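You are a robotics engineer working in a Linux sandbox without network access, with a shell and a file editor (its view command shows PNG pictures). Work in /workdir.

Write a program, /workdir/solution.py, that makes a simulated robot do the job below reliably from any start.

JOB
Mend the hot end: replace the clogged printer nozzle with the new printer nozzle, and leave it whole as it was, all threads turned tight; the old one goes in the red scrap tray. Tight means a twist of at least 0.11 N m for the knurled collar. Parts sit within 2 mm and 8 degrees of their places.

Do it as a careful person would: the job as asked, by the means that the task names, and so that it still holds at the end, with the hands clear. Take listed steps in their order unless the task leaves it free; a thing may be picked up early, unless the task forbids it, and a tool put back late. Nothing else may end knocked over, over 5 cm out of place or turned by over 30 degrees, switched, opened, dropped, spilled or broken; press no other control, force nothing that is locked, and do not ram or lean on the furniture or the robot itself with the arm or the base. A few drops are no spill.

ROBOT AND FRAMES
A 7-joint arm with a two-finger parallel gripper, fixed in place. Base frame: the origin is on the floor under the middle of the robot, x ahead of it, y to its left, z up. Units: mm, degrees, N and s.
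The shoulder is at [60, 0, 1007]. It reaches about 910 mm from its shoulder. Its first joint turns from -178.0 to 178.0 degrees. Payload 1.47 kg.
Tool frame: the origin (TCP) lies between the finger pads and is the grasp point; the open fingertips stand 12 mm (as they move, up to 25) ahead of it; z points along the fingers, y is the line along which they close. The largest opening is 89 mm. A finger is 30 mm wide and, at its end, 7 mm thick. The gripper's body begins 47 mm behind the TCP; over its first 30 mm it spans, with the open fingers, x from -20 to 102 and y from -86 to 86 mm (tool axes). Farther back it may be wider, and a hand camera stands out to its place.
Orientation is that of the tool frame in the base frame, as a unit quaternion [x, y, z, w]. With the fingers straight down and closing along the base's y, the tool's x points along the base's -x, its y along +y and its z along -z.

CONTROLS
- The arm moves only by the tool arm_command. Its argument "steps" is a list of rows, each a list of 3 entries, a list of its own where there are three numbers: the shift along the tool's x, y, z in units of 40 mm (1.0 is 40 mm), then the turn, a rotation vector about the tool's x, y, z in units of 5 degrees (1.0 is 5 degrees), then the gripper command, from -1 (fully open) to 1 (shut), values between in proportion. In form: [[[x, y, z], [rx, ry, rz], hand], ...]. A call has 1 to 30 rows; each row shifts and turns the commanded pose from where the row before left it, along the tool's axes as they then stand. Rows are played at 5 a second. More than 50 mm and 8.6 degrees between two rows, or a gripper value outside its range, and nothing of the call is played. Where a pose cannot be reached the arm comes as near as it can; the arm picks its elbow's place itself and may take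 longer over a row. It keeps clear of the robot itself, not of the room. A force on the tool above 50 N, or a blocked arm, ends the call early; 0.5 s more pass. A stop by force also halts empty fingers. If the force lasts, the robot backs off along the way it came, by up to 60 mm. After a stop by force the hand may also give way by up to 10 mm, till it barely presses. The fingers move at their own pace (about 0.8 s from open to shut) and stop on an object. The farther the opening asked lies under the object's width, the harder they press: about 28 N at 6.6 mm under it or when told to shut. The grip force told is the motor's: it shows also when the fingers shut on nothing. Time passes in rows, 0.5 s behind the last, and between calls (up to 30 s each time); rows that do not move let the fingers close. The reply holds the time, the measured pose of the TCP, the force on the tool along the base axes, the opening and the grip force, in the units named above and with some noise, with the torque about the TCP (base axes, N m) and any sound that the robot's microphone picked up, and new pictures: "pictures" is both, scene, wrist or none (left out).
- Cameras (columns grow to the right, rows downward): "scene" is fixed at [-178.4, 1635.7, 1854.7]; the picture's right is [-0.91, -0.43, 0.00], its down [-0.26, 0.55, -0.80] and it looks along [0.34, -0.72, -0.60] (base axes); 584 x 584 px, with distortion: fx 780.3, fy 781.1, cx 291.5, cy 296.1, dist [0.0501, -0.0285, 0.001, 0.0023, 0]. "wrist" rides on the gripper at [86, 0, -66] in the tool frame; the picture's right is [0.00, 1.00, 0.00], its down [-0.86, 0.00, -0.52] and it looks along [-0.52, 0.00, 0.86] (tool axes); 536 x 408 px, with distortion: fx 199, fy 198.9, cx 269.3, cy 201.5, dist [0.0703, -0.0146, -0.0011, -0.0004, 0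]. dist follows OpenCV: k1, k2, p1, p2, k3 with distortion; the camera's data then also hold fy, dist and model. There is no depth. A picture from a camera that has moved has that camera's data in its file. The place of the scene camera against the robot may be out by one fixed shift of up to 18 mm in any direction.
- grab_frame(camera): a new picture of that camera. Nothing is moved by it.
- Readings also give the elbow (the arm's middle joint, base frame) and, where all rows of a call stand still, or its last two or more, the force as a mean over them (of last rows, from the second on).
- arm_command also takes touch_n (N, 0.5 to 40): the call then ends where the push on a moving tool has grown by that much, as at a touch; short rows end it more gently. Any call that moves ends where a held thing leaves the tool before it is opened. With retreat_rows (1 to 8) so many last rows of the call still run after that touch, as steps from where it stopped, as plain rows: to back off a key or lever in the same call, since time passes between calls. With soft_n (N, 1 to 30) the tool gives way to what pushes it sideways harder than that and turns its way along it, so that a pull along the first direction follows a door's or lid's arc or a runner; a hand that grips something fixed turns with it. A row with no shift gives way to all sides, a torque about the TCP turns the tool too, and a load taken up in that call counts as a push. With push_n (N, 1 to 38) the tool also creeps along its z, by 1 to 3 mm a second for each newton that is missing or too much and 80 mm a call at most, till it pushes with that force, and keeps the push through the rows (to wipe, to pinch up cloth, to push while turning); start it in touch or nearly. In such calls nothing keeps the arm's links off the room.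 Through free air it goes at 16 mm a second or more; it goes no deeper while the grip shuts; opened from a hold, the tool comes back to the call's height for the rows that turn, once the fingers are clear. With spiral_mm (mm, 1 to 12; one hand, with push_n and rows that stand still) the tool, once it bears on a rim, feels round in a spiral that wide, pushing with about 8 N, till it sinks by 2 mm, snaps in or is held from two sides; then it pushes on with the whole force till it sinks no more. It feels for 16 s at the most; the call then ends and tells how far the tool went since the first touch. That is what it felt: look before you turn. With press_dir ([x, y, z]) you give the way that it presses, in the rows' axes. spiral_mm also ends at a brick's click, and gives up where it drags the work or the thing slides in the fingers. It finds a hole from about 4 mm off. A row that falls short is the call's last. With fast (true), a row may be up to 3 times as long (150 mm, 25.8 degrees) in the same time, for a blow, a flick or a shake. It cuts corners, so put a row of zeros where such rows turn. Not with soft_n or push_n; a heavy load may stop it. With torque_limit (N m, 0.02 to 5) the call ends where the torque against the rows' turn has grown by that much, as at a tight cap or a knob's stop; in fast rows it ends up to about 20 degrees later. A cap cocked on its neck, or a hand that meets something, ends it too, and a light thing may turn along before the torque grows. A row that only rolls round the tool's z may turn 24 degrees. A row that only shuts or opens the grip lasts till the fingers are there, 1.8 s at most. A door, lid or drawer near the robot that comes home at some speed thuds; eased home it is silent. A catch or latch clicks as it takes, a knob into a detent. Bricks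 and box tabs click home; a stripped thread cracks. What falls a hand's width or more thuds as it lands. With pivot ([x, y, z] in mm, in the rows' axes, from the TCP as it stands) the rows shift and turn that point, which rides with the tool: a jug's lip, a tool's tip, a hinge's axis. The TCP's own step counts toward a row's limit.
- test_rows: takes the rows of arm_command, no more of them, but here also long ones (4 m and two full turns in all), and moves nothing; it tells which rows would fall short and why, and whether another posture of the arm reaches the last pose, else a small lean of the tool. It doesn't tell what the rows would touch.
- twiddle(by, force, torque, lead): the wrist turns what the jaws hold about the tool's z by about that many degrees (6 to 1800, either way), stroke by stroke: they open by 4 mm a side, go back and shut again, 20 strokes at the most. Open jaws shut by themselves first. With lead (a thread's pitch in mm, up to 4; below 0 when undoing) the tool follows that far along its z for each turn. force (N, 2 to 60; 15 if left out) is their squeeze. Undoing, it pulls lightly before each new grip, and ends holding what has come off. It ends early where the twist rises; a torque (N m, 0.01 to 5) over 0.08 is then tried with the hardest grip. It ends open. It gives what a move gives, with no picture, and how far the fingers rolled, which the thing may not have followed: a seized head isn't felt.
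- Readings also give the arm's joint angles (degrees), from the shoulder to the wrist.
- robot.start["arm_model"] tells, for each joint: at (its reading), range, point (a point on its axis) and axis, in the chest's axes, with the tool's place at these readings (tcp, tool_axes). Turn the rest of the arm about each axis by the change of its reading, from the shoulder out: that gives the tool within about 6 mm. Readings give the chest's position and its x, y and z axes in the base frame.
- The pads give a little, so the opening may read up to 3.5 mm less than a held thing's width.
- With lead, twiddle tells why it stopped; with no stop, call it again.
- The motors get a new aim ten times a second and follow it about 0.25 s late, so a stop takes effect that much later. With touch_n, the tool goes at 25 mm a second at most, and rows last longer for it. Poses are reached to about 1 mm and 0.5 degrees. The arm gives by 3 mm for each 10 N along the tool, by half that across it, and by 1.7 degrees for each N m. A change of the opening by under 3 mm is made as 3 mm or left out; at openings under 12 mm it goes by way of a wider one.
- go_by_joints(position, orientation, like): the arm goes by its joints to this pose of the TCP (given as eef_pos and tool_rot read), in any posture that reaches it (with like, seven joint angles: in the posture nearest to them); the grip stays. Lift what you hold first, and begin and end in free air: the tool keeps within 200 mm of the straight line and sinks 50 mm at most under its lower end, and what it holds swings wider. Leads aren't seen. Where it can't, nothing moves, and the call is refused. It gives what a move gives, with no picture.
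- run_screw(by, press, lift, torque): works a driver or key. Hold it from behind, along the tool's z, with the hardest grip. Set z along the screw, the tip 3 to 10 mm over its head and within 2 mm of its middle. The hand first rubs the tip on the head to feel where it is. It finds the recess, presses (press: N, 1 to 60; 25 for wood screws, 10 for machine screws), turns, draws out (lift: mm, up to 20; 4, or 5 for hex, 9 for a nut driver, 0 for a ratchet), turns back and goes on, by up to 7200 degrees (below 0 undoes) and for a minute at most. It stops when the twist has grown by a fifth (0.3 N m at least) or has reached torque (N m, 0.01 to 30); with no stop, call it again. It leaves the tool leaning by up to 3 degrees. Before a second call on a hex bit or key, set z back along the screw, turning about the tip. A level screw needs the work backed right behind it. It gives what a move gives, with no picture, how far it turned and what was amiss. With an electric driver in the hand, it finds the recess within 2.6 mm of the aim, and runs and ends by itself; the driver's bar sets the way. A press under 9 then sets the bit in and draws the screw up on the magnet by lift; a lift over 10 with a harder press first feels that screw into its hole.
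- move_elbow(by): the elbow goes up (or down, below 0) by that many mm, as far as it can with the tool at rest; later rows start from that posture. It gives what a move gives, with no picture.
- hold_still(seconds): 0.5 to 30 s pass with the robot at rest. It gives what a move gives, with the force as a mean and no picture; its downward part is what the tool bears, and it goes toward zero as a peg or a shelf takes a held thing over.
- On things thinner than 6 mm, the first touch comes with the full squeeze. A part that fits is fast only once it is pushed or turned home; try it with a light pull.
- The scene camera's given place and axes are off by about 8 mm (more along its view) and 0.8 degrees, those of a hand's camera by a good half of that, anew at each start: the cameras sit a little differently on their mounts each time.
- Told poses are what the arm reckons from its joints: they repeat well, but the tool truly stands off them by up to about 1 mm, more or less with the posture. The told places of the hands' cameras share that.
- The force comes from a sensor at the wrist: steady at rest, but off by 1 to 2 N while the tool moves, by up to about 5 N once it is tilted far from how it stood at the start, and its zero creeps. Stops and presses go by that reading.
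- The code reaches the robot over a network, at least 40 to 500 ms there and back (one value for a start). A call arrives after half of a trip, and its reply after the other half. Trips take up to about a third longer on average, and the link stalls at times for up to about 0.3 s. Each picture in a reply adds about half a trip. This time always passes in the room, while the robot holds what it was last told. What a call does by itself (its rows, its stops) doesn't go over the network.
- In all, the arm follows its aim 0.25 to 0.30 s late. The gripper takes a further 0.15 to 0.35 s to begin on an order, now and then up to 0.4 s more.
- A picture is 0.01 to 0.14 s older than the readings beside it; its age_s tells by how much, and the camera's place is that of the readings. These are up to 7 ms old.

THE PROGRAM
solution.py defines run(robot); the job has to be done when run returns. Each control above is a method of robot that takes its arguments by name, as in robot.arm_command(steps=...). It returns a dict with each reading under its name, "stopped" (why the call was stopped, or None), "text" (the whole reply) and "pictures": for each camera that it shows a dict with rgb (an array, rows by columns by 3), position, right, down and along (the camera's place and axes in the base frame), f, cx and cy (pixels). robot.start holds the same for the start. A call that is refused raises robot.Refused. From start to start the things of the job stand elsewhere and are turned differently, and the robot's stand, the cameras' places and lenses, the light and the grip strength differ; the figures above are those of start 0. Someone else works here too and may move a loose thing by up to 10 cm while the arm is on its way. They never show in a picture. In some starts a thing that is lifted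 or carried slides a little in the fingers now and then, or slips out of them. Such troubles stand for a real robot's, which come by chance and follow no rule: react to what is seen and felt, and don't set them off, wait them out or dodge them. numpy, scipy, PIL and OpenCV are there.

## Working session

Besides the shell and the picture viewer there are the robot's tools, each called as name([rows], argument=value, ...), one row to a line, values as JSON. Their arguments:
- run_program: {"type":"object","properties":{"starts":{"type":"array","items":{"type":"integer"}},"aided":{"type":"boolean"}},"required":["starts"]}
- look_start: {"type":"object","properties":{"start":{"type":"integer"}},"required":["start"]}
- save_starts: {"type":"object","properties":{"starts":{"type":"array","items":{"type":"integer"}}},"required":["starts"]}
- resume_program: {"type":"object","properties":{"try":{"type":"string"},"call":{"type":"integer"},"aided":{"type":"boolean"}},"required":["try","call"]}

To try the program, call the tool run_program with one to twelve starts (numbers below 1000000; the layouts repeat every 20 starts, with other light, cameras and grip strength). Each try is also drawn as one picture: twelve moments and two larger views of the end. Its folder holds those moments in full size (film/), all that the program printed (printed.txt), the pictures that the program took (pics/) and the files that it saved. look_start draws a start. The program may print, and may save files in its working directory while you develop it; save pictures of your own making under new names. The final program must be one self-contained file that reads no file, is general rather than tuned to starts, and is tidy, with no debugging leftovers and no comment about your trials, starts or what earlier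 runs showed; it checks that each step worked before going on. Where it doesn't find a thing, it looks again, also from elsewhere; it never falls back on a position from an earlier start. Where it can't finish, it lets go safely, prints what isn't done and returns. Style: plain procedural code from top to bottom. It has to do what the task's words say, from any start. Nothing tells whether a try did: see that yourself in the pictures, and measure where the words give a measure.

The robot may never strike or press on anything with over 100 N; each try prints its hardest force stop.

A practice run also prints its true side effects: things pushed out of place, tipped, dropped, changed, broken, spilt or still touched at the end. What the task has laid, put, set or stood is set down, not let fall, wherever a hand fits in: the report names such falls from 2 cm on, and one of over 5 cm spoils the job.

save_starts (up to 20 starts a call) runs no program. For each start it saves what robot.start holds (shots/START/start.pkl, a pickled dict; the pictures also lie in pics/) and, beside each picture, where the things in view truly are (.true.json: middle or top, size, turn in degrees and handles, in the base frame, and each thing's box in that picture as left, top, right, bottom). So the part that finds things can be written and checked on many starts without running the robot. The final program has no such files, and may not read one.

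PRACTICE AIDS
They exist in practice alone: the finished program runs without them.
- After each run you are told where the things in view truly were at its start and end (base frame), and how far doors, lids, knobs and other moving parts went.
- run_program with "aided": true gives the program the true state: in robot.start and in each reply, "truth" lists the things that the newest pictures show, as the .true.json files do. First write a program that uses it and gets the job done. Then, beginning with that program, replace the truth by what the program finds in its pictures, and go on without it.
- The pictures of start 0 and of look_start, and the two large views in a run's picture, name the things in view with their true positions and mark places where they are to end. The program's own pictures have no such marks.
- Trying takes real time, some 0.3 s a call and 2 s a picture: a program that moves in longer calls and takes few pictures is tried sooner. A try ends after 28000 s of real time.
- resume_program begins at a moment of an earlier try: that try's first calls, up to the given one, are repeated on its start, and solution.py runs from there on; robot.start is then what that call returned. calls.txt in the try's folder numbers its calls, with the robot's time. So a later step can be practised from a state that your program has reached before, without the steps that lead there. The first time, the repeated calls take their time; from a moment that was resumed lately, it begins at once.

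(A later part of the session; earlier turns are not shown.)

```bash
cd /workdir; ls; ls dev runs; cat dev/aided.py; cat dev/summ.py
```

```text
dev
pics
runs
shots
solution.py
start0
dev:
aided.py
base.py
cal3.npy
e1.py
e2.py
e3.py
e4.py
e5.py
e6.py
io_.py
layout.py
m.png
m2.png
meas.py
meas2.py
meas3.py
mont.py
overview.py
sc0.png
sc12.png
sc18.png
sc6.png
summ.py
wr0.png
wr18.png
wr9.png

runs:
002_start1
003_start3
004_start3
005_start3
006_start3
007_start3
008_start3
009_start0
009_start4
010_start1
010_start12
010_start14
010_start2
010_start5
010_start7
010_start8
010_start9
import numpy as np, cv2, pickle
from scipy.spatial.transform import Rotation as Rot
S = {}; DATA=[]; TRUE={}
def note(r, sync=False):
    if 'eef_pos' in r:
        S['mp'] = np.array(r['eef_pos'], float); S['mR'] = Rot.from_quat(r['tool_rot']).as_matrix()
        if sync or r['stopped'] or 'p' not in S: S['p'], S['R'] = S['mp'].copy(), S['mR'].copy()
        S['r'] = r
    for t in r.get('truth',[]):
        if 'centre' in t: TRUE[t['name']]=t
    return r
def extra(r):
    keys=('time','eef_pos','tool_rot','ft_force','wrist_torque','finger_gap','grasp_force','joint angles','elbow','chest','joints allow','pictures','mean force')
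    return [l[:90] for l in r['text'].split('\n') if not l.startswith(keys)]
def log(tag, r):
    R=Rot.from_quat(r['tool_rot']).as_matrix()
    print(tag, r['eef_pos'], 'hd %.1f'%np.degrees(np.arctan2(-R[1,0],-R[0,0])), 'j7',r['joint angles'][6],'F', r['ft_force'], 'gap', r['finger_gap'], r['grasp_force'], 't', r['time'], *extra(r))
    return r
def rz(a): return Rot.from_euler('z', a, degrees=True).as_matrix()
def down(yaw, tilt=0.0): return rz(yaw) @ np.diag([-1,1,-1.]) @ Rot.from_euler('y', tilt, degrees=True).as_matrix()
def hand(gap): return float(np.clip(1 - 2*gap/89.0, -1, 1))
def wrap(a): return (a+180)%360-180
def az(p): return np.degrees(np.arctan2(p[1],p[0]-60))
def tip(g): return -30+np.sqrt(55**2-(g/2-9)**2)
def move(robot, p, R=None, step=30.0, settle=0, pictures='none', **kw):
    R = S['R'] if R is None else R; p=np.array(p,float); p0,R0=S['p'],S['R']
    Q=Rot.from_matrix(R@R0.T).as_quat(); a=wrap(np.degrees(2*np.arctan2(Q[2],Q[3])))
    j7=S['r']['joint angles'][6]+wrap(az(p)-az(p0))
    a=min((a,a-360,a+360),key=lambda b:abs(j7-b)) if abs(j7-a)>172 else a
    sw=Rot.from_matrix(R@(rz(a)@R0).T).as_rotvec()
    n=max(1,int(np.ceil(max(np.linalg.norm(p-p0)/step,np.hypot(a,np.degrees(np.linalg.norm(sw)))/8))))
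    Rs=[Rot.from_rotvec(sw*i/n).as_matrix()@rz(a*i/n)@R0 for i in range(n+1)]
    rows=[[(A.T@(p-p0)/n/40).tolist(),(Rot.from_matrix(A.T@B).as_rotvec(degrees=True)/5).tolist(),S['g']] for A,B in zip(Rs,Rs[1:])]+[[[0,0,0],[0,0,0],S['g']]]*settle
    S['p'], S['R'] = p, R
    while rows:
        part, rows = rows[:30], rows[30:]
        r = note(robot.arm_command(steps=part, pictures=('none' if rows else pictures), **kw))
        if r['stopped']:
            d=p-p0
            if 'now lies' in r['stopped'] and abs(a)<1 and d@d>0: S['p'],S['R']=p0+d*((S['mp']-p0)@d)/(d@d),R
            break
    if not r['stopped'] and np.linalg.norm(S['mp']-p)>3 and abs(r['ft_force'][2])<3: print('  OFF',np.round(S['mp']-p,1))
    return log('move %s'%np.round(p,1), r)
def look(robot,tag,p=None,R=None,step=30,cam='wrist'):
    r=move(robot,S['p'] if p is None else p,R,step,settle=3,pictures=cam)
    DATA.append(dict(tag=tag,**{k:v for k,v in r.items() if k!='text'}))
    for t in r['truth']:
        if 'centre' in t and tag.split()[0] in t['name']: print('   TRUE',tag,t['centre'],t['yaw'],t['tilt'],'in hand',np.round(S['mR'].T@(t['centre']-S['mp']),1))
    if tag.endswith('held') and r['finger_gap']<2 or tag.endswith('held') and r['grasp_force']<1.5:
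        print('LOST',tag); n=tag.split()[0]; grip(robot,60)
        move(robot,np.r_[S['p'][:2],900]); look(robot,n+' lost',cam='both')
        look(robot,n+' lost',np.r_[C(n)[:2],870]); raise KeyError('lost')
    return r
def grip(robot, gap):
    S['g'] = hand(gap)
    return log('grip %s'%gap, note(robot.arm_command(steps=[[[0,0,0],[0,0,0],S['g']]])))
def T(n): return next(t for k,t in TRUE.items() if n in k)
def C(n): return np.array(T(n)['centre'],float)
def job(robot):
    note(robot.start); S['g']=-1
    H=np.r_[C('duct')[:2],730]; yaw=T('duct')['yaw']; L=lambda x,y,z: H+rz(yaw)@[x,y,z]
    hd=min((yaw,yaw+180),key=lambda h:abs(wrap(az(H)-h-180))); R=down(hd)
    up=lambda p,z: np.r_[p[:2],730+z]
    move(robot,up(S['p'],max(S['p'][2]-730,320)))
    q=H.copy(); q[:2]-=70*(H[:2]-[60,0])/np.linalg.norm(H[:2]-[60,0])
    look(robot,'over',up(q,320),down(az(H)-30),cam='both')
    look(robot,'over',L(0,-70,230),R)
    look(robot,'over',L(0,-70,230),down(hd+180))
    move(robot,L(0,-20,150))
    for h,z in((hd+180,115),(yaw-90,115),(hd,115),(hd,150)):
        look(robot,'cal',L(0,0,z),down(h))
    hf=min((yaw+90-40,yaw+90+40),key=lambda h:abs(wrap(az(H)-h-180)))
    look(robot,'cal',L(0,0,115),down(hf))
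    look(robot,'cal',L(0,0,120),down(hd,-25))
    look(robot,'cal',L(0,0,120),down(hd,25))
    move(robot,L(0,0,130),R)
    spots=[]
    for k in range(3):
        best=None
        for x in range(-200,201,10):
            for y in range(-165,1,5):
                p=L(x,y,0); re=np.hypot(p[0]-60,p[1])
                if not 330<re<650 or np.hypot(x,y)<125: continue
                if any(np.hypot(*(p-o)[:2])<85 for o in spots+[C('new')]) or np.hypot(*(p-C('tray'))[:2])<115 or (x<-140 and y>-90): continue
                if best is None or np.hypot(x,y)<best[0]: best=(np.hypot(x,y),p)
        spots.append(best[1])
    def lay(name,p,zg,gap):
        look(robot,name+' held',up(S['p'],150))
        look(robot,name+' held',up(p,150))
        look(robot,name+' held',up(p,zg+10))
        move(robot,up(p,zg-8),step=1.5,touch_n=2)
        grip(robot,gap)
        look(robot,name+' laid',up(S['p'],zg+30),step=10)
        move(robot,up(S['p'],150))
    def pick(name,zg,gap,shut,Rg=None,off=np.zeros(3)):
        Rg=R if Rg is None else Rg
        grip(robot,gap)
        move(robot,up(C(name)+off,150),Rg)
        look(robot,name+' lying',up(C(name)+off,zg+60))
        look(robot,name+' lying',up(C(name)+off,zg+30))
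        look(robot,name+' lying',up(C(name)+off,zg),step=8)
        grip(robot,shut)
        look(robot,name+' gripped')
        look(robot,name+' held',up(S['p'],150))
    # duct
    grip(robot,70); look(robot,'duct seated',L(0,0,93),step=10); grip(robot,0); look(robot,'duct gripped')
    for i in range(14):
        r=move(robot,S['p']+[0,0,1.5])
        if 'pop' in r['text']: break
    move(robot,L(0,0,135),step=6)
    lay('duct',spots[0],43,70)
    move(robot,L(0,0,150)); grip(robot,55); look(robot,'sock seated',L(0,0,115)); look(robot,'sock seated',L(0,0,82),step=10); grip(robot,30); look(robot,'sock gripped')
    move(robot,L(0,0,135),step=6)
    lay('sock',spots[1],36,60)
    move(robot,L(0,0,150)); grip(robot,42); look(robot,'collar seated',L(0,0,115)); look(robot,'collar seated',L(0,0,87.5),step=8)
    for i in range(3):
        r=log('tw',note(robot.twiddle(by=-1440,force=30,torque=0.5,lead=-1.0),True))
        if r['stopped']: break
    S['g']=hand(20); look(robot,'collar gripped'); move(robot,up(S['p'],135),step=6); move(robot,L(0,0,135),R)
    lay('collar',spots[2],28,50)
    move(robot,L(0,0,150)); grip(robot,30); look(robot,'clogged seated',L(0,0,120)); look(robot,'clogged seated',L(0,0,96),step=8); grip(robot,0); look(robot,'clogged gripped')
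    look(robot,'clogged held',L(0,0,140),step=6)
    look(robot,'tray',up(C('tray'),150))
    lay('clogged',C('tray'),64,35)
    N=C('new'); loc=rz(-yaw)@(N-H)
    if np.hypot(N[0]-60,N[1])>690: h,tilt=az(N)+180,35
    elif loc[1]>50: h,tilt=yaw-90,35
    else: h,tilt=hd,0
    Rg=down(h,tilt); off=-Rg[:,2]*tip(12); zg=(35 if tilt==0 else 38)+off[2]
    move(robot,L(0,-80,150)); move(robot,L(0,-80,150),Rg)
    pick('new',zg,35,0,Rg,off)
    Ri=down(hd,tilt); off=-Ri[:,2]*tip(12)
    move(robot,L(0,-80,150)); move(robot,L(0,-80,150),Ri); look(robot,'new held',up(H+off,150))
    look(robot,'new held',up(H+off,zg+72))
    e=H-C('new'); e[2]=0
    move(robot,up(S['p']+e,zg+72))
    move(robot,up(S['p'],zg+30),step=2,touch_n=4)
    grip(robot,35); look(robot,'new seated',up(S['p'],120),step=10); move(robot,L(0,0,150),R)
    pick('collar',27.5,50,0)
    move(robot,L(0,0,150)); look(robot,'collar held',L(0,0,116))
    move(robot,L(0,0,82),step=1.5,touch_n=4); look(robot,'collar set')
    for i in range(3):
        r=log('tw',note(robot.twiddle(by=1440,force=20,torque=0.18,lead=1.0),True))
        if r['stopped']: break
    S['g']=hand(42); move(robot,up(S['p'],115),step=8); look(robot,'collar seated',L(0,0,115),R); move(robot,L(0,0,150))
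    pick('sock',36,60,30)
    move(robot,L(0,0,150)); look(robot,'sock held',L(0,0,130))
    move(robot,L(0,0,76),step=2,touch_n=8); grip(robot,55); look(robot,'sock seated',L(0,0,115),step=10); move(robot,L(0,0,150))
    pick('duct',43,70,0,down(hd+wrap(T('duct')['yaw']-yaw)))
    move(robot,L(0,0,150),R); look(robot,'duct held',L(0,0,135)); look(robot,'duct held',L(0,0,110),step=10)
    move(robot,L(0,0,85),step=1.5,touch_n=8); grip(robot,70); look(robot,'duct set',L(0,0,120),step=10)
    grip(robot,21); move(robot,L(0,0,100),step=1.5,touch_n=3)
    f0=np.array(S['r']['ft_force']); r=S['r']; inw=-(H-[60,0,730])/np.linalg.norm(H-[60,0,730])
    for i in range(20):
        f=np.array(r['ft_force'])-f0
        r=move(robot,S['p']+[f[0]/8,f[1]/8,-1.5]+0.3*inw,settle=2)
        if 'heard' in r['text'] or r['ft_force'][2]>38: break
    move(robot,up(S['p'],125)); look(robot,'duct seated',L(0,0,115)); move(robot,L(0,0,170))
def run(robot):
    try: job(robot)
    except KeyError as e: print(e)
    finally:
        for d in DATA:
            for p in d['pictures'].values(): p['rgb']=cv2.imencode('.png',p['rgb'])[1]
        pickle.dump(DATA,open('data.pkl','wb'))
import sys,re
for d in sys.argv[1:]:
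    L=open(d+'/printed.txt').read().split('\n'); print('==',d); prev=''; last={}
    for i,l in enumerate(L):
        s=re.sub(r' hd \S+ j7 \S+','',l)
        if 'heard' in l: print('  before:',re.sub(r'.* F ','F ',prev)[:60],'|',re.sub(r'.* F ','F ',s)[:90])
        elif 'left the tool' in l or 'OFF' in l or 'LOST' in l or l.startswith('tw') or ('stopped' in l and 'changed by' not in l): print('  ',s[:170])
        m=re.match(r'\s+TRUE (\w+) (\w+) \[(.*?)\] (\S+) (\S+) in hand \[(.*)\]',l)
        if m:
            v=[float(x) for x in m[6].split()]; c=[float(x) for x in m[3].split(',')]
            if m[2]=='held' and m[1] in last and (max(abs(a-b) for a,b in zip(v,last[m[1]]))>2 or float(m[5])>3): print('   SLID',last[m[1]],l.strip())
            if m[2] in('held','gripped'): last[m[1]]=v
            if m[2]=='lost': print(l)
            if m[2] in('lying','laid') or m[1]=='tray':
                k=m[1]+'pos'
                if k in last and max(abs(a-b) for a,b in zip(c,last[k]))>3: print('   MOVED',last[k],l.strip())
                last[k]=c
        else: prev=s
```

```bash
cd /workdir; python3 dev/summ.py runs/010_start* 2>&1 | cut -c1-220 | head -120
```

```text
== runs/010_start1
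  before: F [1.9, 5.4, -13.3] gap 47.7 27.9 t 44.9 | F [-0.6, 0.0, -0.8] gap 47.7 28.4 t 45.7 heard: pop
   tw [290.1, 573.3, 819.2] F [-0.3, 0.2, 0.0] gap 41.9 0.1 t 157.9 fingers rolled: -830.0 strokes: 6
   tw [289.3, 572.1, 825.2] F [-0.3, 0.5, -0.6] gap 28.0 27.8 t 189.5 fingers rolled: -360.0 strokes: 3 stopped: it has come off its thread and is still held
   tw [289.9, 573.0, 816.9] F [-0.4, 0.4, 0.0] gap 41.9 0.1 t 362.0 fingers rolled: 1073.0 strokes: 8 stopped: the twist at the wrist rose to the torque asked for
  before: F [-1.6, -2.4, 19.8] gap 21.6 1.6 t 436.0 | F [-1.3, -2.6, 21.3] gap 21.6 1.1 t 437.2 heard: snap
== runs/010_start12
  before: F [0.0, 0.3, 0.4] gap 69.9 0.0 t 44.4 | F [0.2, 0.1, 0.2] gap 47.5 28.1 t 46.6 heard: pop
   tw [149.3, 560.3, 821.4] F [0.1, -0.1, 0.3] gap 42.2 0.2 t 177.3 fingers rolled: -990.0 strokes: 6
   tw [149.7, 559.7, 827.4] F [0.3, -0.3, -0.5] gap 28.1 28.1 t 195.1 fingers rolled: -180.0 strokes: 2 stopped: it has come off its thread and is still held
   tw [149.3, 560.1, 817.5] F [0.1, -0.2, 0.4] gap 42.2 0.1 t 371.4 fingers rolled: 990.0 strokes: 7
   tw [149.1, 560.3, 817.7] F [-0.4, 0.0, 0.4] gap 41.4 0.0 t 395.4 fingers rolled: 85.0 strokes: 3 stopped: the twist at the wrist rose to the torque asked for
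  before: F [0.1, -2.1, 15.1] gap 21.7 1.4 t 467.3 | F [-0.5, -1.5, 16.1] gap 22.0 0.9 t 468.6 heard: snap
== runs/010_start14
  before: F [0.2, 1.3, -9.1] gap 47.5 27.3 t 53.2 | F [-0.4, 3.9, -1.8] gap 47.5 27.7 t 54.2 heard: pop
   tw [349.7, -459.4, 819.8] F [0.3, -0.5, -0.3] gap 42.0 0.0 t 171.5 fingers rolled: -850.0 strokes: 6
   tw [350.4, -458.9, 826.1] F [0.1, 0.0, -0.3] gap 28.1 27.9 t 203.4 fingers rolled: -360.0 strokes: 3 stopped: it has come off its thread and is still held
   tw [349.2, -459.8, 818.7] F [0.4, 0.0, -0.2] gap 42.0 0.1 t 388.0 fingers rolled: 1073.0 strokes: 8 stopped: the twist at the wrist rose to the torque asked for
  before: F [-0.6, 1.8, 14.8] gap 20.8 1.0 t 465.3 | F [-0.4, 1.8, 16.6] gap 20.8 1.4 t 466.7 heard: snap
== runs/010_start2
     OFF [-0.7 -2.  -2.3]
     OFF [ 0.9 -2.8 -3. ]
     OFF [-7.4 -2.2 -1.5]
  before: F [0.9, -0.1, 0.0] gap 70.0 0.1 t 44.3 | F [2.2, 5.1, -0.1] gap 48.0 27.7 t 46.7 heard: pop
     OFF [-5.3  0.5  0.7]
     OFF [-5.3  0.5 -0.7]
     OFF [-4.4  0.2 -0.7]
     OFF [-4.1 -0.2 -1.4]
     OFF [-4.   0.1 -1.6]
     OFF [-3.5 -0.3 -1.8]
     OFF [-3.5 -0.3 -1.1]
     OFF [-4.5 -1.4 -1.5]
     OFF [-4.7 -2.7 -2. ]
     OFF [-4.1 -2.3 -1.3]
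     OFF [-3.1 -2.2 -2.1]
     OFF [-3.3 -2.4 -1.5]
     OFF [-3.3 -2.1 -2.2]
     OFF [-2.1 -2.  -1.9]
     OFF [-2.4 -1.8 -2. ]
     OFF [ 2.8 -2.3 -2.8]
     OFF [ 6.9 -2.1 -3.9]
   SLID [-9.8, 1.9, 20.9] TRUE duct held [53.0, 675.0, 854.0] -45.0 4 in hand [-8.7  1.3 20.6]
     OFF [ 52.4 -30.3   7.8]
     OFF [ 27.  -30.6  10.7]
     OFF [ 23.  -30.4  12.4]
     OFF [ 32.4 -30.3  10.3]
     OFF [ 52.  -30.8   8.4]
     OFF [ 7.  -2.3 -3. ]
     OFF [-1.9 -1.9 -1.8]
     OFF [-10.1  -2.   -0.7]
     OFF [-7.3  3.2  0.5]
     OFF [ 2.9 -1.8 -2.4]
     OFF [ 7.1 -2.1 -2.7]
   SLID [-13.3, 0.2, 18.9] TRUE sock held [50.0, 675.0, 843.0] -54.0 6 in hand [-8.7  1.3 33.2]
     OFF [ 52.8  15.6 -19.9]
   SLID [-8.7, 1.3, 33.2] TRUE sock held [113.0, 569.0, 826.0] -54.0 6 in hand [-8.3  1.1 33.1]
   SLID [-8.3, 1.1, 33.1] TRUE sock held [92.0, 572.0, 745.0] -53.0 1 in hand [-7.  -0.8 22.4]
     OFF [38.1 19.7 -0.4]
     OFF [57.7 17.2 -3.3]
     OFF [12.2 -0.4 14.6]
     OFF [ 3.4  0.1 15.9]
     OFF [-2.8  0.6 16.4]
   tw [49.1, 679.0, 842.9] F [1.1, -0.6, 0.5] gap 0.0 22.8 t 158.4 fingers rolled: -408.0 strokes: 4 stopped: the grip shut on nothing
   SLID [-6.0, -0.1, 47.0] TRUE collar held [43.0, 679.0, 796.0] -44.0 0 in hand [ 0.  -0.4 83.7]
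   LOST collar held
   TRUE collar lost [43.0, 679.0, 796.0] -44.0 0 in hand [ -0.3  -0.5 103.3]
   TRUE collar lost [43.0, 679.0, 796.0] -44.0 0 in hand [-0.  -0.2 73. ]
== runs/010_start5
  before: F [-2.3, -1.2, -8.6] gap 47.6 27.9 t 52.4 | F [-2.4, -1.4, -1.0] gap 48.0 27.8 t 53.2 heard: pop
   tw [572.8, 360.4, 820.1] F [-0.1, 0.5, 0.0] gap 42.1 0.0 t 170.0 fingers rolled: -980.0 strokes: 6
   tw [572.1, 360.2, 826.3] F [0.0, 0.5, -0.2] gap 28.1 27.5 t 187.7 fingers rolled: -180.0 strokes: 2 stopped: it has come off its thread and is still held
   tw [573.5, 360.6, 817.8] F [0.1, 0.5, 0.0] gap 42.1 0.2 t 365.7 fingers rolled: 1000.0 strokes: 7
   tw [573.5, 359.5, 817.1] F [0.2, 0.7, 0.2] gap 41.7 0.2 t 389.3 fingers rolled: 84.0 strokes: 3 stopped: the twist at the wrist rose to the torque asked for
  before: F [-1.7, -1.2, 17.2] gap 21.1 0.9 t 458.5 | F [-1.9, -0.5, 18.4] gap 21.4 1.7 t 459.7 heard: snap
== runs/010_start7
  before: F [2.3, 1.7, -10.2] gap 47.9 27.7 t 49.3 | F [0.0, 0.1, -0.3] gap 47.9 27.4 t 50.5 heard: pop
   tw [459.6, 300.0, 819.9] F [0.2, -0.1, 0.0] gap 42.2 0.1 t 169.3 fingers rolled: -860.0 strokes: 6
   tw [458.7, 300.1, 825.9] F [0.1, 0.0, -0.4] gap 28.1 28.0 t 200.9 fingers rolled: -360.0 strokes: 3 stopped: it has come off its thread and is still held
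   tw [459.8, 299.7, 818.1] F [0.0, -0.1, 0.1] gap 42.2 0.1 t 387.4 fingers rolled: 1067.0 strokes: 8 stopped: the twist at the wrist rose to the torque asked for
  before: F [-2.9, -1.9, 15.5] gap 21.3 0.0 t 465.7 | F [-1.1, -0.9, 15.2] gap 21.3 0.8 t 467.1 heard: snap
== runs/010_start8
  before: F [4.2, 3.8, -14.7] gap 47.7 28.2 t 48.5 | F [0.1, 0.0, 0.0] gap 47.7 27.4 t 49.3 heard: pop
   tw [459.6, 400.4, 821.0] F [-0.3, 0.3, -0.1] gap 42.0 0.0 t 163.9 fingers rolled: -860.0 strokes: 6
   tw [459.4, 400.0, 826.7] F [-0.1, 0.2, -0.7] gap 27.9 27.4 t 195.6 fingers rolled: -360.0 strokes: 3 stopped: it has come off its thread and is still held
   tw [459.7, 400.4, 817.5] F [0.3, 0.2, -0.2] gap 42.0 0.1 t 378.7 fingers rolled: 1080.0 strokes: 8 stopped: the twist at the wrist rose to the torque asked for
   MOVED [426.0, 520.0, 748.0] TRUE duct lying [345.0, 478.0, 746.0] -117.0 59 in hand [-41.6 -79.9  56.7]
   MOVED [345.0, 478.0, 746.0] TRUE duct lying [342.0, 474.0, 746.0] -116.0 59 in hand [-3.9 -2.5 26.3]
   SLID [-9.2, -12.8, 21.2] TRUE duct held [331.0, 470.0, 858.0] -90.0 90 in hand [ -8.9 -13.7  21.5]
   SLID [-8.9, -13.7, 21.5] TRUE duct held [447.0, 392.0, 844.0] -90.0 90 in hand [ -9.1 -13.1  20.9]
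   SLID [-9.1, -13.1, 20.9] TRUE duct held [448.0, 394.0, 842.0] -90.0 91 in hand [ -9.8 -13.4  19.6]
     OFF [ 1.7  5.5 -0.7]
     OFF [ 2.4  5.3 -0.4]
     OFF [ 2.6  5.5 -0.3]
     OFF [ 2.6  5.7 -0.8]
     OFF [ 2.6  5.1 -0.1]
     OFF [ 2.6  5.2 -0.8]
     OFF [ 2.   6.2 -0.2]
     OFF [ 2.   5.5 -1. ]
     OFF [ 2.2  5.6 -0.6]
     OFF [ 2.3  5.9 -0.6]
     OFF [ 2.3  5.4 -0.2]
     OFF [ 2.7  5.6 -0.5]
     OFF [ 2.6  5.1 -0.8]
     OFF [2.8 5.5 0.4]
     OFF [ 2.5  5.5 -0.5]
     OFF [ 2.7  5.3 -0.4]
     OFF [ 1.6  5.2 -1. ]
== runs/010_start9
  before: F [3.2, 6.9, -10.6] gap 47.7 27.8 t 49.9 | F [1.1, -0.2, 2.4] gap 47.7 28.2 t 50.9 heard: pop
  before: F [0.7, -0.2, 0.0] gap 35.9 27.0 t 82.2 | F [0.0, -0.4, 0.0] gap 29.6 0.1 t 84.0 heard: thud stopped in row 6: the held thing left t
   SLID [-0.3, -0.6, 21.4] TRUE sock held [139.0, 454.0, 748.0] -21.0 90 in hand [ 22.1 -15.7 132.5]
   LOST sock held
   TRUE sock lost [139.0, 454.0, 748.0] -21.0 90 in hand [ 22.9 -15.2 152.2]
   TRUE sock lost [139.0, 454.0, 748.0] -21.0 90 in hand [ -0.5  -0.5 122.2]
```

```bash
cd /workdir; head -45 runs/010_start2/printed.txt | cut -c1-230; echo; grep -n -B6 -A14 "TRUE duct lying" runs/010_start8/printed.txt | head -70 | cut -c1-220
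```

```text
move [ 227.8  428.8 1076.7] [227.6, 428.8, 1076.7] hd -0.1 j7 -111.3 F [0.0, 0.1, -0.2] gap 88.8 0.1 t 0.9
move [  44.8  609.  1050. ] [44.5, 608.4, 1050.2] hd 61.5 j7 -146.1 F [0.2, 0.4, -0.4] gap 88.8 0.1 t 4.2
move [ -6.5 629.5 960. ] [-7.0, 629.1, 960.4] hd -44.9 j7 -39.0 F [0.5, 0.0, -0.3] gap 88.8 0.1 t 8.8
move [ -6.5 629.5 960. ] [-6.8, 629.0, 960.4] hd 135.1 j7 131.7 F [-0.1, 0.2, -0.3] gap 88.8 0.1 t 15.0
move [ 28.9 664.9 880. ] [28.6, 665.4, 880.6] hd 135.1 j7 128.7 F [-0.2, -0.1, -0.2] gap 88.8 0.0 t 16.8
move [ 43. 679. 845.] [42.8, 678.6, 845.2] hd 135.1 j7 127.5 F [-0.3, 0.0, -0.3] gap 88.8 0.0 t 18.7
move [ 43. 679. 845.] [42.5, 678.4, 845.5] hd -135.1 j7 44.6 F [-0.3, 0.1, -0.3] gap 88.8 0.0 t 22.7
move [ 43. 679. 845.] [42.5, 678.5, 846.0] hd -45.0 j7 -39.5 F [-0.2, 0.0, -0.4] gap 88.8 0.0 t 26.7
move [ 43. 679. 880.] [42.5, 678.8, 880.3] hd -45.0 j7 -39.7 F [-0.2, 0.0, -0.4] gap 88.8 0.1 t 28.8
move [ 43. 679. 845.] [42.7, 678.8, 846.1] hd 5.0 j7 -87.0 F [0.1, 0.0, -0.4] gap 88.8 0.0 t 31.8
move [ 43. 679. 850.] [42.2, 676.9, 848.1] hd -19.4 j7 -64.6 F [-0.2, 0.5, -0.3] gap 88.8 0.1 t 33.9 out of reach, approached as far as the arm can: row 4 (row 4: the arm is stretched; short 
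  OFF [-0.7 -2.  -2.3]
move [ 43. 679. 850.] [42.3, 677.0, 847.7] hd -24.4 j7 -88.3 F [1.6, -0.4, 0.2] gap 88.8 0.0 t 37.0
  OFF [ 0.9 -2.8 -3. ]
move [ 43. 679. 860.] [43.9, 676.2, 857.0] hd -21.7 j7 -71.2 F [0.5, 0.1, -0.2] gap 88.8 0.0 t 39.6
grip 70 [45.2, 676.6, 857.1] hd -21.7 j7 -71.3 F [0.5, 0.1, -0.3] gap 70.0 0.1 t 42.1
  OFF [-7.4 -2.2 -1.5]
move [ 43. 679. 823.] [35.6, 676.8, 821.5] hd -21.7 j7 -71.1 F [0.9, -0.1, 0.0] gap 70.0 0.1 t 44.3
   TRUE duct seated [43.0, 679.0, 798.0] -45.0 0 in hand [-11.5   6.7  20.9]
grip 0 [37.7, 679.5, 823.7] hd -21.5 j7 -71.2 F [2.2, 5.1, -0.1] gap 48.0 27.7 t 46.7 heard: pop
  OFF [-5.3  0.5  0.7]
move [ 43. 679. 823.] [37.7, 679.5, 823.7] hd -21.5 j7 -71.2 F [2.2, 5.1, -0.1] gap 48.0 28.1 t 48.4
   TRUE duct gripped [42.0, 678.0, 801.0] -45.0 3 in hand [-9.8  1.9 20.9]
  OFF [-5.3  0.5 -0.7]
move [ 43.  679.  824.5] [37.7, 679.5, 823.8] hd -21.5 j7 -71.2 F [2.3, 6.1, -1.4] gap 48.0 27.6 t 49.7
  OFF [-4.4  0.2 -0.7]
move [ 43. 679. 826.] [38.6, 679.2, 825.3] hd -21.4 j7 -71.3 F [2.0, 4.8, -1.8] gap 48.0 28.0 t 50.7
  OFF [-4.1 -0.2 -1.4]
move [ 43.  679.  827.5] [38.9, 678.8, 826.1] hd -21.4 j7 -71.4 F [2.7, 6.3, -2.5] gap 48.0 28.0 t 51.8
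  OFF [-4.   0.1 -1.6]
move [ 43. 679. 829.] [39.0, 679.1, 827.4] hd -21.5 j7 -71.2 F [2.0, 3.4, -1.4] gap 48.4 27.7 t 52.8
  OFF [-3.5 -0.3 -1.8]
move [ 43.  679.  830.5] [39.5, 678.7, 828.7] hd -21.5 j7 -71.3 F [2.4, 4.3, -2.1] gap 48.4 27.6 t 53.9
  OFF [-3.5 -0.3 -1.1]
move [ 43. 679. 832.] [39.5, 678.7, 830.9] hd -21.5 j7 -71.2 F [1.9, 3.0, -1.6] gap 48.4 27.4 t 55.0
  OFF [-4.5 -1.4 -1.5]
move [ 43.  679.  833.5] [38.5, 677.6, 832.0] hd -21.7 j7 -71.0 F [1.2, 0.8, 0.0] gap 48.4 27.7 t 56.0
  OFF [-4.7 -2.7 -2. ]
move [ 43. 679. 835.] [38.3, 676.3, 833.0] hd -21.7 j7 -71.0 F [0.9, -0.2, -0.7] gap 48.4 27.6 t 57.1
  OFF [-4.1 -2.3 -1.3]
move [ 43.  679.  836.5] [38.9, 676.7, 835.2] hd -21.7 j7 -70.9 F [0.7, -0.2, -0.6] gap 48.4 27.9 t 58.1
  OFF [-3.1 -2.2 -2.1]
move [ 43. 679. 838.] [39.9, 676.8, 835.9] hd -21.7 j7 -71.0 F [0.9, -0.2, -0.5] gap 48.4 27.5 t 59.2
  OFF [-3.3 -2.4 -1.5]
move [ 43.  679.  839.5] [39.7, 676.6, 838.0] hd -21.7 j7 -71.0 F [0.8, 0.0, -0.8] gap 48.4 27.7 t 60.2

175-move [460. 400. 845.] [459.4, 400.7, 845.0] hd -89.7 j7 -36.9 F [0.3, 0.3, -0.4] gap 55.3 0.0 t 412.5
176-   TRUE sock seated [460.0, 401.0, 791.0] -90.0 0 in hand [ 0.5  0.7 54. ]
177-move [460. 400. 880.] [459.9, 400.8, 879.7] hd -89.7 j7 -37.9 F [0.3, 0.1, -0.1] gap 55.3 0.0 t 413.6
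178-grip 70 [459.4, 401.0, 879.5] hd -89.7 j7 -37.9 F [0.4, 0.1, -0.2] gap 69.9 0.0 t 415.1
179-move [426. 520. 880.] [424.8, 519.7, 878.7] hd -89.7 j7 -26.8 F [0.4, 0.1, -0.1] gap 69.9 0.1 t 416.9
180-move [426. 520. 833.] [424.5, 520.1, 832.5] hd -89.7 j7 -26.0 F [0.5, 0.2, -0.1] gap 69.9 0.1 t 418.6
181:   TRUE duct lying [426.0, 520.0, 748.0] -90.0 0 in hand [ 0.2  1.9 84.5]
182-move [426. 520. 803.] [424.7, 520.3, 802.4] hd -89.7 j7 -25.5 F [0.3, 0.1, -0.1] gap 69.9 0.0 t 420.2
183:   TRUE duct lying [345.0, 478.0, 746.0] -117.0 59 in hand [-41.6 -79.9  56.7]
184-move [345. 478. 773.] [344.5, 478.0, 772.3] hd -89.7 j7 -19.1 F [0.5, 0.2, -0.1] gap 69.9 0.3 t 424.2
185:   TRUE duct lying [342.0, 474.0, 746.0] -116.0 59 in hand [-3.9 -2.5 26.3]
186-grip 0 [345.9, 479.3, 775.3] hd -89.7 j7 -18.9 F [1.6, 1.1, 3.6] gap 8.0 27.3 t 425.9
187-move [345. 478. 773.] [345.7, 479.2, 775.3] hd -89.7 j7 -18.9 F [1.5, 1.0, 3.5] gap 8.0 28.1 t 427.4
188-   TRUE duct gripped [333.0, 470.0, 754.0] -90.0 90 in hand [ -9.2 -12.8  21.2]
189-move [345. 478. 880.] [344.7, 479.0, 879.5] hd -89.7 j7 -22.8 F [0.2, 0.0, -0.3] gap 8.0 27.8 t 429.6
190-   TRUE duct held [331.0, 470.0, 858.0] -90.0 90 in hand [ -8.9 -13.7  21.5]
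191-move [460. 400. 880.] [460.1, 401.1, 880.3] hd -89.7 j7 -37.8 F [0.6, 0.0, -0.6] gap 8.0 27.7 t 431.5
192-move [460. 400. 865.] [460.1, 401.2, 864.9] hd -89.7 j7 -37.4 F [0.3, 0.3, -0.3] gap 8.0 27.5 t 433.0
193-   TRUE duct held [447.0, 392.0, 844.0] -90.0 90 in hand [ -9.1 -13.1  20.9]
194-move [460. 400. 840.] [461.2, 403.9, 861.7] hd -89.7 j7 -37.0 F [-7.8, -7.5, 33.1] gap 8.4 27.7 t 435.0
195-   TRUE duct held [448.0, 394.0, 842.0] -90.0 91 in hand [ -9.8 -13.4  19.6]
196-move [460. 400. 815.] [461.8, 405.4, 860.5] hd -89.6 j7 -36.9 F [-1.4, -2.0, 3.3] gap 8.4 28.1 t 436.9 stopped in row 6: the force on the tool changed by as much as was asked; the commanded pos
197-grip 70 [461.8, 405.2, 860.6] hd -89.6 j7 -36.9 F [0.2, 0.2, 0.1] gap 69.5 0.0 t 439.4
198-  OFF [ 1.7  5.5 -0.7]
199-move [460. 400. 850.] [461.7, 405.5, 849.3] hd -89.6 j7 -36.6 F [0.2, -0.2, -0.1] gap 69.5 0.3 t 441.1
```

```bash
cd /workdir; cat dev/mont.py dev/io_.py dev/meas2.py; cat > dev/data.py <<'E'
import pickle, cv2, numpy as np
def load(run):
    D=pickle.load(open('/workdir/runs/%s/data.pkl'%run,'rb'))
    for d in D:
        for p in d['pictures'].values(): p['rgb']=cv2.imdecode(p['rgb'],1)
    return D
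def sheet(ims,out,cols=3,scale=1.0):
    ims=[cv2.resize(i,None,fx=scale,fy=scale,interpolation=cv2.INTER_CUBIC) if scale!=1 else i for i in ims]
    h=max(i.shape[0] for i in ims); w=max(i.shape[1] for i in ims)
    rows=(len(ims)+cols-1)//cols
    M=np.zeros((rows*h,cols*w,3),np.uint8)
    for k,i in enumerate(ims): M[k//cols*h:k//cols*h+i.shape[0],k%cols*w:k%cols*w+i.shape[1]]=i
    cv2.imwrite(out,M[:,:,::-1])
E
cd dev; python3 -c "
from data import *
D=load('010_start8')
print([(i,d['tag']) for i,d in enumerate(D)])
print(D[0].keys()); print({k:v for k,v in D[0]['pictures']['wrist'].items() if k!='rgb'})
I=[i for i,d in enumerate(D) if d['tag']=='duct lying']
sheet([D[i]['pictures']['wrist']['rgb'] for i in I+[I[-1]+1]],'m.png',2,1.3)
"
```

```text
import sys, cv2, numpy as np
# mont.py out scale cols crop(x0,y0,x1,y1|all) files...
out, sc, cols, crop = sys.argv[1], float(sys.argv[2]), int(sys.argv[3]), sys.argv[4]
ims=[]
for f in sys.argv[5:]:
    im=cv2.imread(f)
    if crop!='all':
        x0,y0,x1,y1=map(int,crop.split(',')); im=im[y0:y1,x0:x1]
    im=cv2.resize(im,None,fx=sc,fy=sc,interpolation=cv2.INTER_CUBIC)
    lab='/'.join(f.split('/')[1:]).replace('pics/','').replace('.png','')
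    cv2.putText(im,lab,(3,12),0,0.42,(0,0,0),3);cv2.putText(im,lab,(3,12),0,0.42,(0,255,255),1)
    ims.append(im)
h=max(i.shape[0] for i in ims);w=max(i.shape[1] for i in ims)
ims=[cv2.copyMakeBorder(i,0,h-i.shape[0],0,w-i.shape[1],0) for i in ims]
while len(ims)%cols: ims.append(np.zeros_like(ims[0]))
cv2.imwrite(out,np.vstack([np.hstack(ims[i:i+cols]) for i in range(0,len(ims),cols)]))
import json, numpy as np, cv2
def load(path):
    p=json.load(open(path.replace('.png','.json')))
    for k in('position','right','down','along','dist'): p[k]=np.array(p[k],float)
    p['rgb']=cv2.imread(path)[:,:,::-1].copy()
    return p
import sys; sys.path.insert(0,'dev')
from io_ import *
from scipy.spatial.transform import Rotation as Rot
from scipy.optimize import least_squares
from scipy.ndimage import map_coordinates, gaussian_filter
def proj(p,P,c):
    R=np.array([p['right'],p['down'],p['along']]); X=((P-p['position'])@R.T-c[:3])@Rot.from_rotvec(np.radians(c[3:6])).as_matrix()
    x,y=X[...,0]/X[...,2],X[...,1]/X[...,2]; k1,k2,p1,p2,k3=p['dist']; r2=x*x+y*y; g=1+r2*(k1+r2*(k2+r2*k3))
    return np.stack([p['f']*(x*g+2*p1*x*y+p2*(r2+2*x*x))+p['cx'],p['fy']*(y*g+p1*(r2+2*y*y)+2*p2*x*y)+p['cy']],-1)
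A=np.linspace(0,2*np.pi,48,endpoint=False)
def rnd(x,y,*prof): return np.vstack([np.c_[x+r*np.cos(A),y+r*np.sin(A),np.full(48,z)] for z,r in prof])
def box(x0,x1,y0,y1,z0,z1): return np.array([[x,y,z] for x in(x0,x1) for y in(y0,y1) for z in(z0,z1)],float)
def W(L): return np.stack([460+L[...,1],300-L[...,0],730+L[...,2]],-1)
def samples(p,sets,hide,c):
    hulls=[];idx=[]
    for V in sets+hide:
        uv=proj(p,W(V),c); h=cv2.convexHull(uv.astype(np.float32),returnPoints=False)[:,0]; hulls.append(uv[h]); idx.append(h)
    out=[];off=0
    for k,V in enumerate(sets):
        h=hulls[k]; e=np.roll(h,-1,0)-h; ln=np.linalg.norm(e,axis=1); cum=np.r_[0,np.cumsum(ln)]
        for s in np.arange(0,cum[-1],2.0):
            i=np.searchsorted(cum,s,'right')-1; t=(s-cum[i])/ln[i]; q=h[i]+t*e[i]
            if min(q)<6 or q[0]>530 or q[1]>400: continue
            if any(cv2.pointPolygonTest(hulls[j].astype(np.float32),tuple(map(float,q)),True)>-2 for j in range(len(hulls)) if j!=k): continue
            n=np.array([e[i,1],-e[i,0]])/ln[i]
            if n@(q-h.mean(0))<0: n=-n
            out.append((off+idx[k][i],off+idx[k][(i+1)%len(h)],t,*n))
        off+=len(V)
    return np.array(out).reshape(-1,5)
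def pts(sets,s):
    V=np.vstack(sets); return V[s[:,0].astype(int)]*(1-s[:,2:3])+V[s[:,1].astype(int)]*s[:,2:3]
def solve(g0,marks,c0,freecam,Ls=(6,4,3,2,2),show=None):
    names=list(g0); x=np.r_[c0,[g0[k] for k in names]]
    for L in Ls:
        obs=[]; g=dict(zip(names,x[6:]))
        for f,p,w in marks:
            sets,hide=f(g); s=samples(p,sets,hide,x[:6])
            if not len(s): continue
            uv=proj(p,W(pts(sets,s)),x[:6]); n=s[:,3:]
            u=np.arange(-L,L+.01,.25); q=uv[:,None]+n[:,None]*u[None,:,None]
            im=gaussian_filter(p['rgb'].astype(float)@(w if w is not None else np.ones(3)/3),.6)
            d=-np.gradient(map_coordinates(im,[q[...,1],q[...,0]],order=3),axis=1)*4
            if w is None: d=abs(d)
            k=d.argmax(1); ok=(d.max(1)>6)&(k>0)&(k<len(u)-1)
            obs.append((f,p,s[ok],(uv+n*u[k][:,None])[ok]))
        def res(x):
            g=dict(zip(names,x[6:])); cache={}
            r=[((proj(p,W(pts(cache.setdefault(f,None) or cache.__setitem__(f,f(g)[0]) or cache[f],s)),x[:6])-e)*s[:,3:]).sum(1) for f,p,s,e in obs]
            return np.concatenate(r+[(x[:6]-c0)*(0 if freecam else 100),(x[6:]-[g0[k] for k in names])*.05])
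        r=least_squares(res,x,loss='cauchy',f_scale=.5); x=r.x
    print(len(r.fun),np.median(abs(r.fun)).round(2),x[:6].round(2),dict(zip(names,x[6:].round(2).tolist())))
    return x
def pic(f): return load('runs/'+f[:3]+'_start3/pics/'+f[4:]+'_wrist.png')
def duct(g):
    X,Y=g['x0'],g['y0']
    return [rnd(X,Y,(g['rz'],g['rr']),(g['top'],g['rr']))]+[rnd(X+s*g['lx'],Y,(g['lz'],g['lr']),(g['top'],g['lr'])) for s in(-1,1)]+[box(X-g['lx'],X+g['lx'],Y-g['bw'],Y+g['bw'],g['rz'],g['top'])],[]
tall=[rnd(0,0,(5,13),(45,19),(76,19),(90,4)),rnd(31,0,(5,7),(62,7)),rnd(-31,0,(5,7),(62,7))]
dd=duct(dict(x0=0,y0=0,rz=76,rr=25,top=86,lx=31,lz=49,lr=8,bw=8))[0]
def plate(g,h=tall): return [box(g['x0']-g['px'],g['x0']+g['px'],g['y0']-g['py'],g['y0']+g['py'],0,g['pz'])],h
def label(g,h=tall): return [box(g['x0']-g['ax'],g['x0']+g['ax'],g['y0']+g['ay0'],g['y0']+g['ay1'],g['pz'],g['pz']+.01)],h
def plated(g): return plate(g,tall+dd)
def labeld(g): return label(g,tall+dd)
def sock(g): return [rnd(g['x0'],g['y0'],(46,g['sr']),(g['sz'],g['sr2']))],[rnd(0,0,(70,7),(90,7))]
if __name__=='__main__':
    D=[pic(f) for f in('003/001','003/002','003/003','003/004','003/008','003/012','004/016','004/019')]
    B=[pic(f) for f in('004/046','004/047','004/051','004/055','004/083','004/084','004/087','004/091','006/124','006/127','006/144','006/146','006/147')]
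    O=np.array([1,0,-1.]); 
    marks=[(duct,p,O) for p in D]+[(plated,p,-O) for p in D]+[(labeld,p,np.array([1.,0,0])) for p in D]+[(plate,p,-O) for p in B]+[(label,p,np.array([1.,0,0])) for p in B]
    g0=dict(x0=0,y0=0,rz=77,rr=24,top=85,lx=31,lz=50,lr=7.5,bw=7,px=55,py=40,pz=6,ax=24,ay0=-36,ay1=-22)
    x=solve(g0,marks,np.array([0,-1.8,8,0,0,0]),True); np.save('dev/cal3.npy',x)
[(0, 'over'), (1, 'over'), (2, 'over'), (3, 'cal'), (4, 'cal'), (5, 'cal'), (6, 'cal'), (7, 'cal'), (8, 'cal'), (9, 'cal'), (10, 'duct seated'), (11, 'duct gripped'), (12, 'duct held'), (13, 'duct held'), (14, 'duct held'), (15, 'duct laid'), (16, 'sock seated'), (17, 'sock seated'), (18, 'sock gripped'), (19, 'sock held'), (20, 'sock held'), (21, 'sock held'), (22, 'sock laid'), (23, 'collar seated'), (24, 'collar seated'), (25, 'collar gripped'), (26, 'collar held'), (27, 'collar held'), (28, 'collar held'), (29, 'collar laid'), (30, 'clogged seated'), (31, 'clogged seated'), (32, 'clogged gripped'), (33, 'clogged held'), (34, 'tray'), (35, 'clogged held'), (36, 'clogged held'), (37, 'clogged held'), (38, 'clogged laid'), (39, 'new lying'), (40, 'new lying'), (41, 'new lying'), (42, 'new gripped'), (43, 'new held'), (44, 'new held'), (45, 'new held'), (46, 'new seated'), (47, 'collar lying'), (48, 'collar lying'), (49, 'collar lying'), (50, 'collar gripped'), (51, 'collar held'), (52, 'collar held'), (53, 'collar set'), (54, 'collar seated'), (55, 'sock lying'), (56, 'sock lying'), (57, 'sock lying'), (58, 'sock gripped'), (59, 'sock held'), (60, 'sock held'), (61, 'sock seated'), (62, 'duct lying'), (63, 'duct lying'), (64, 'duct lying'), (65, 'duct gripped'), (66, 'duct held'), (67, 'duct held'), (68, 'duct held'), (69, 'duct set'), (70, 'duct seated')]
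dict_keys(['tag', 'stopped', 'time', 'eef_pos', 'tool_rot', 'ft_force', 'mean force', 'wrist_torque', 'finger_gap', 'grasp_force', 'joint angles', 'elbow', "joints allow a turn about the tool's z of", 'chest position', 'chest axes', 'truth', 'pictures'])
{'position': array([ 326. ,  328.2, 1116. ]), 'right': array([-0.2568,  0.9665, -0.003 ]), 'down': array([0.8248, 0.2208, 0.5205]), 'along': array([ 0.5038,  0.1313, -0.8538]), 'f': 199.0, 'cx': 269.3, 'cy': 201.5, 'fy': 198.9, 'dist': array([ 0.0703, -0.0146, -0.0011, -0.0004,  0.    ]), 'model': 'radial', 'age_s': 0.036}
```

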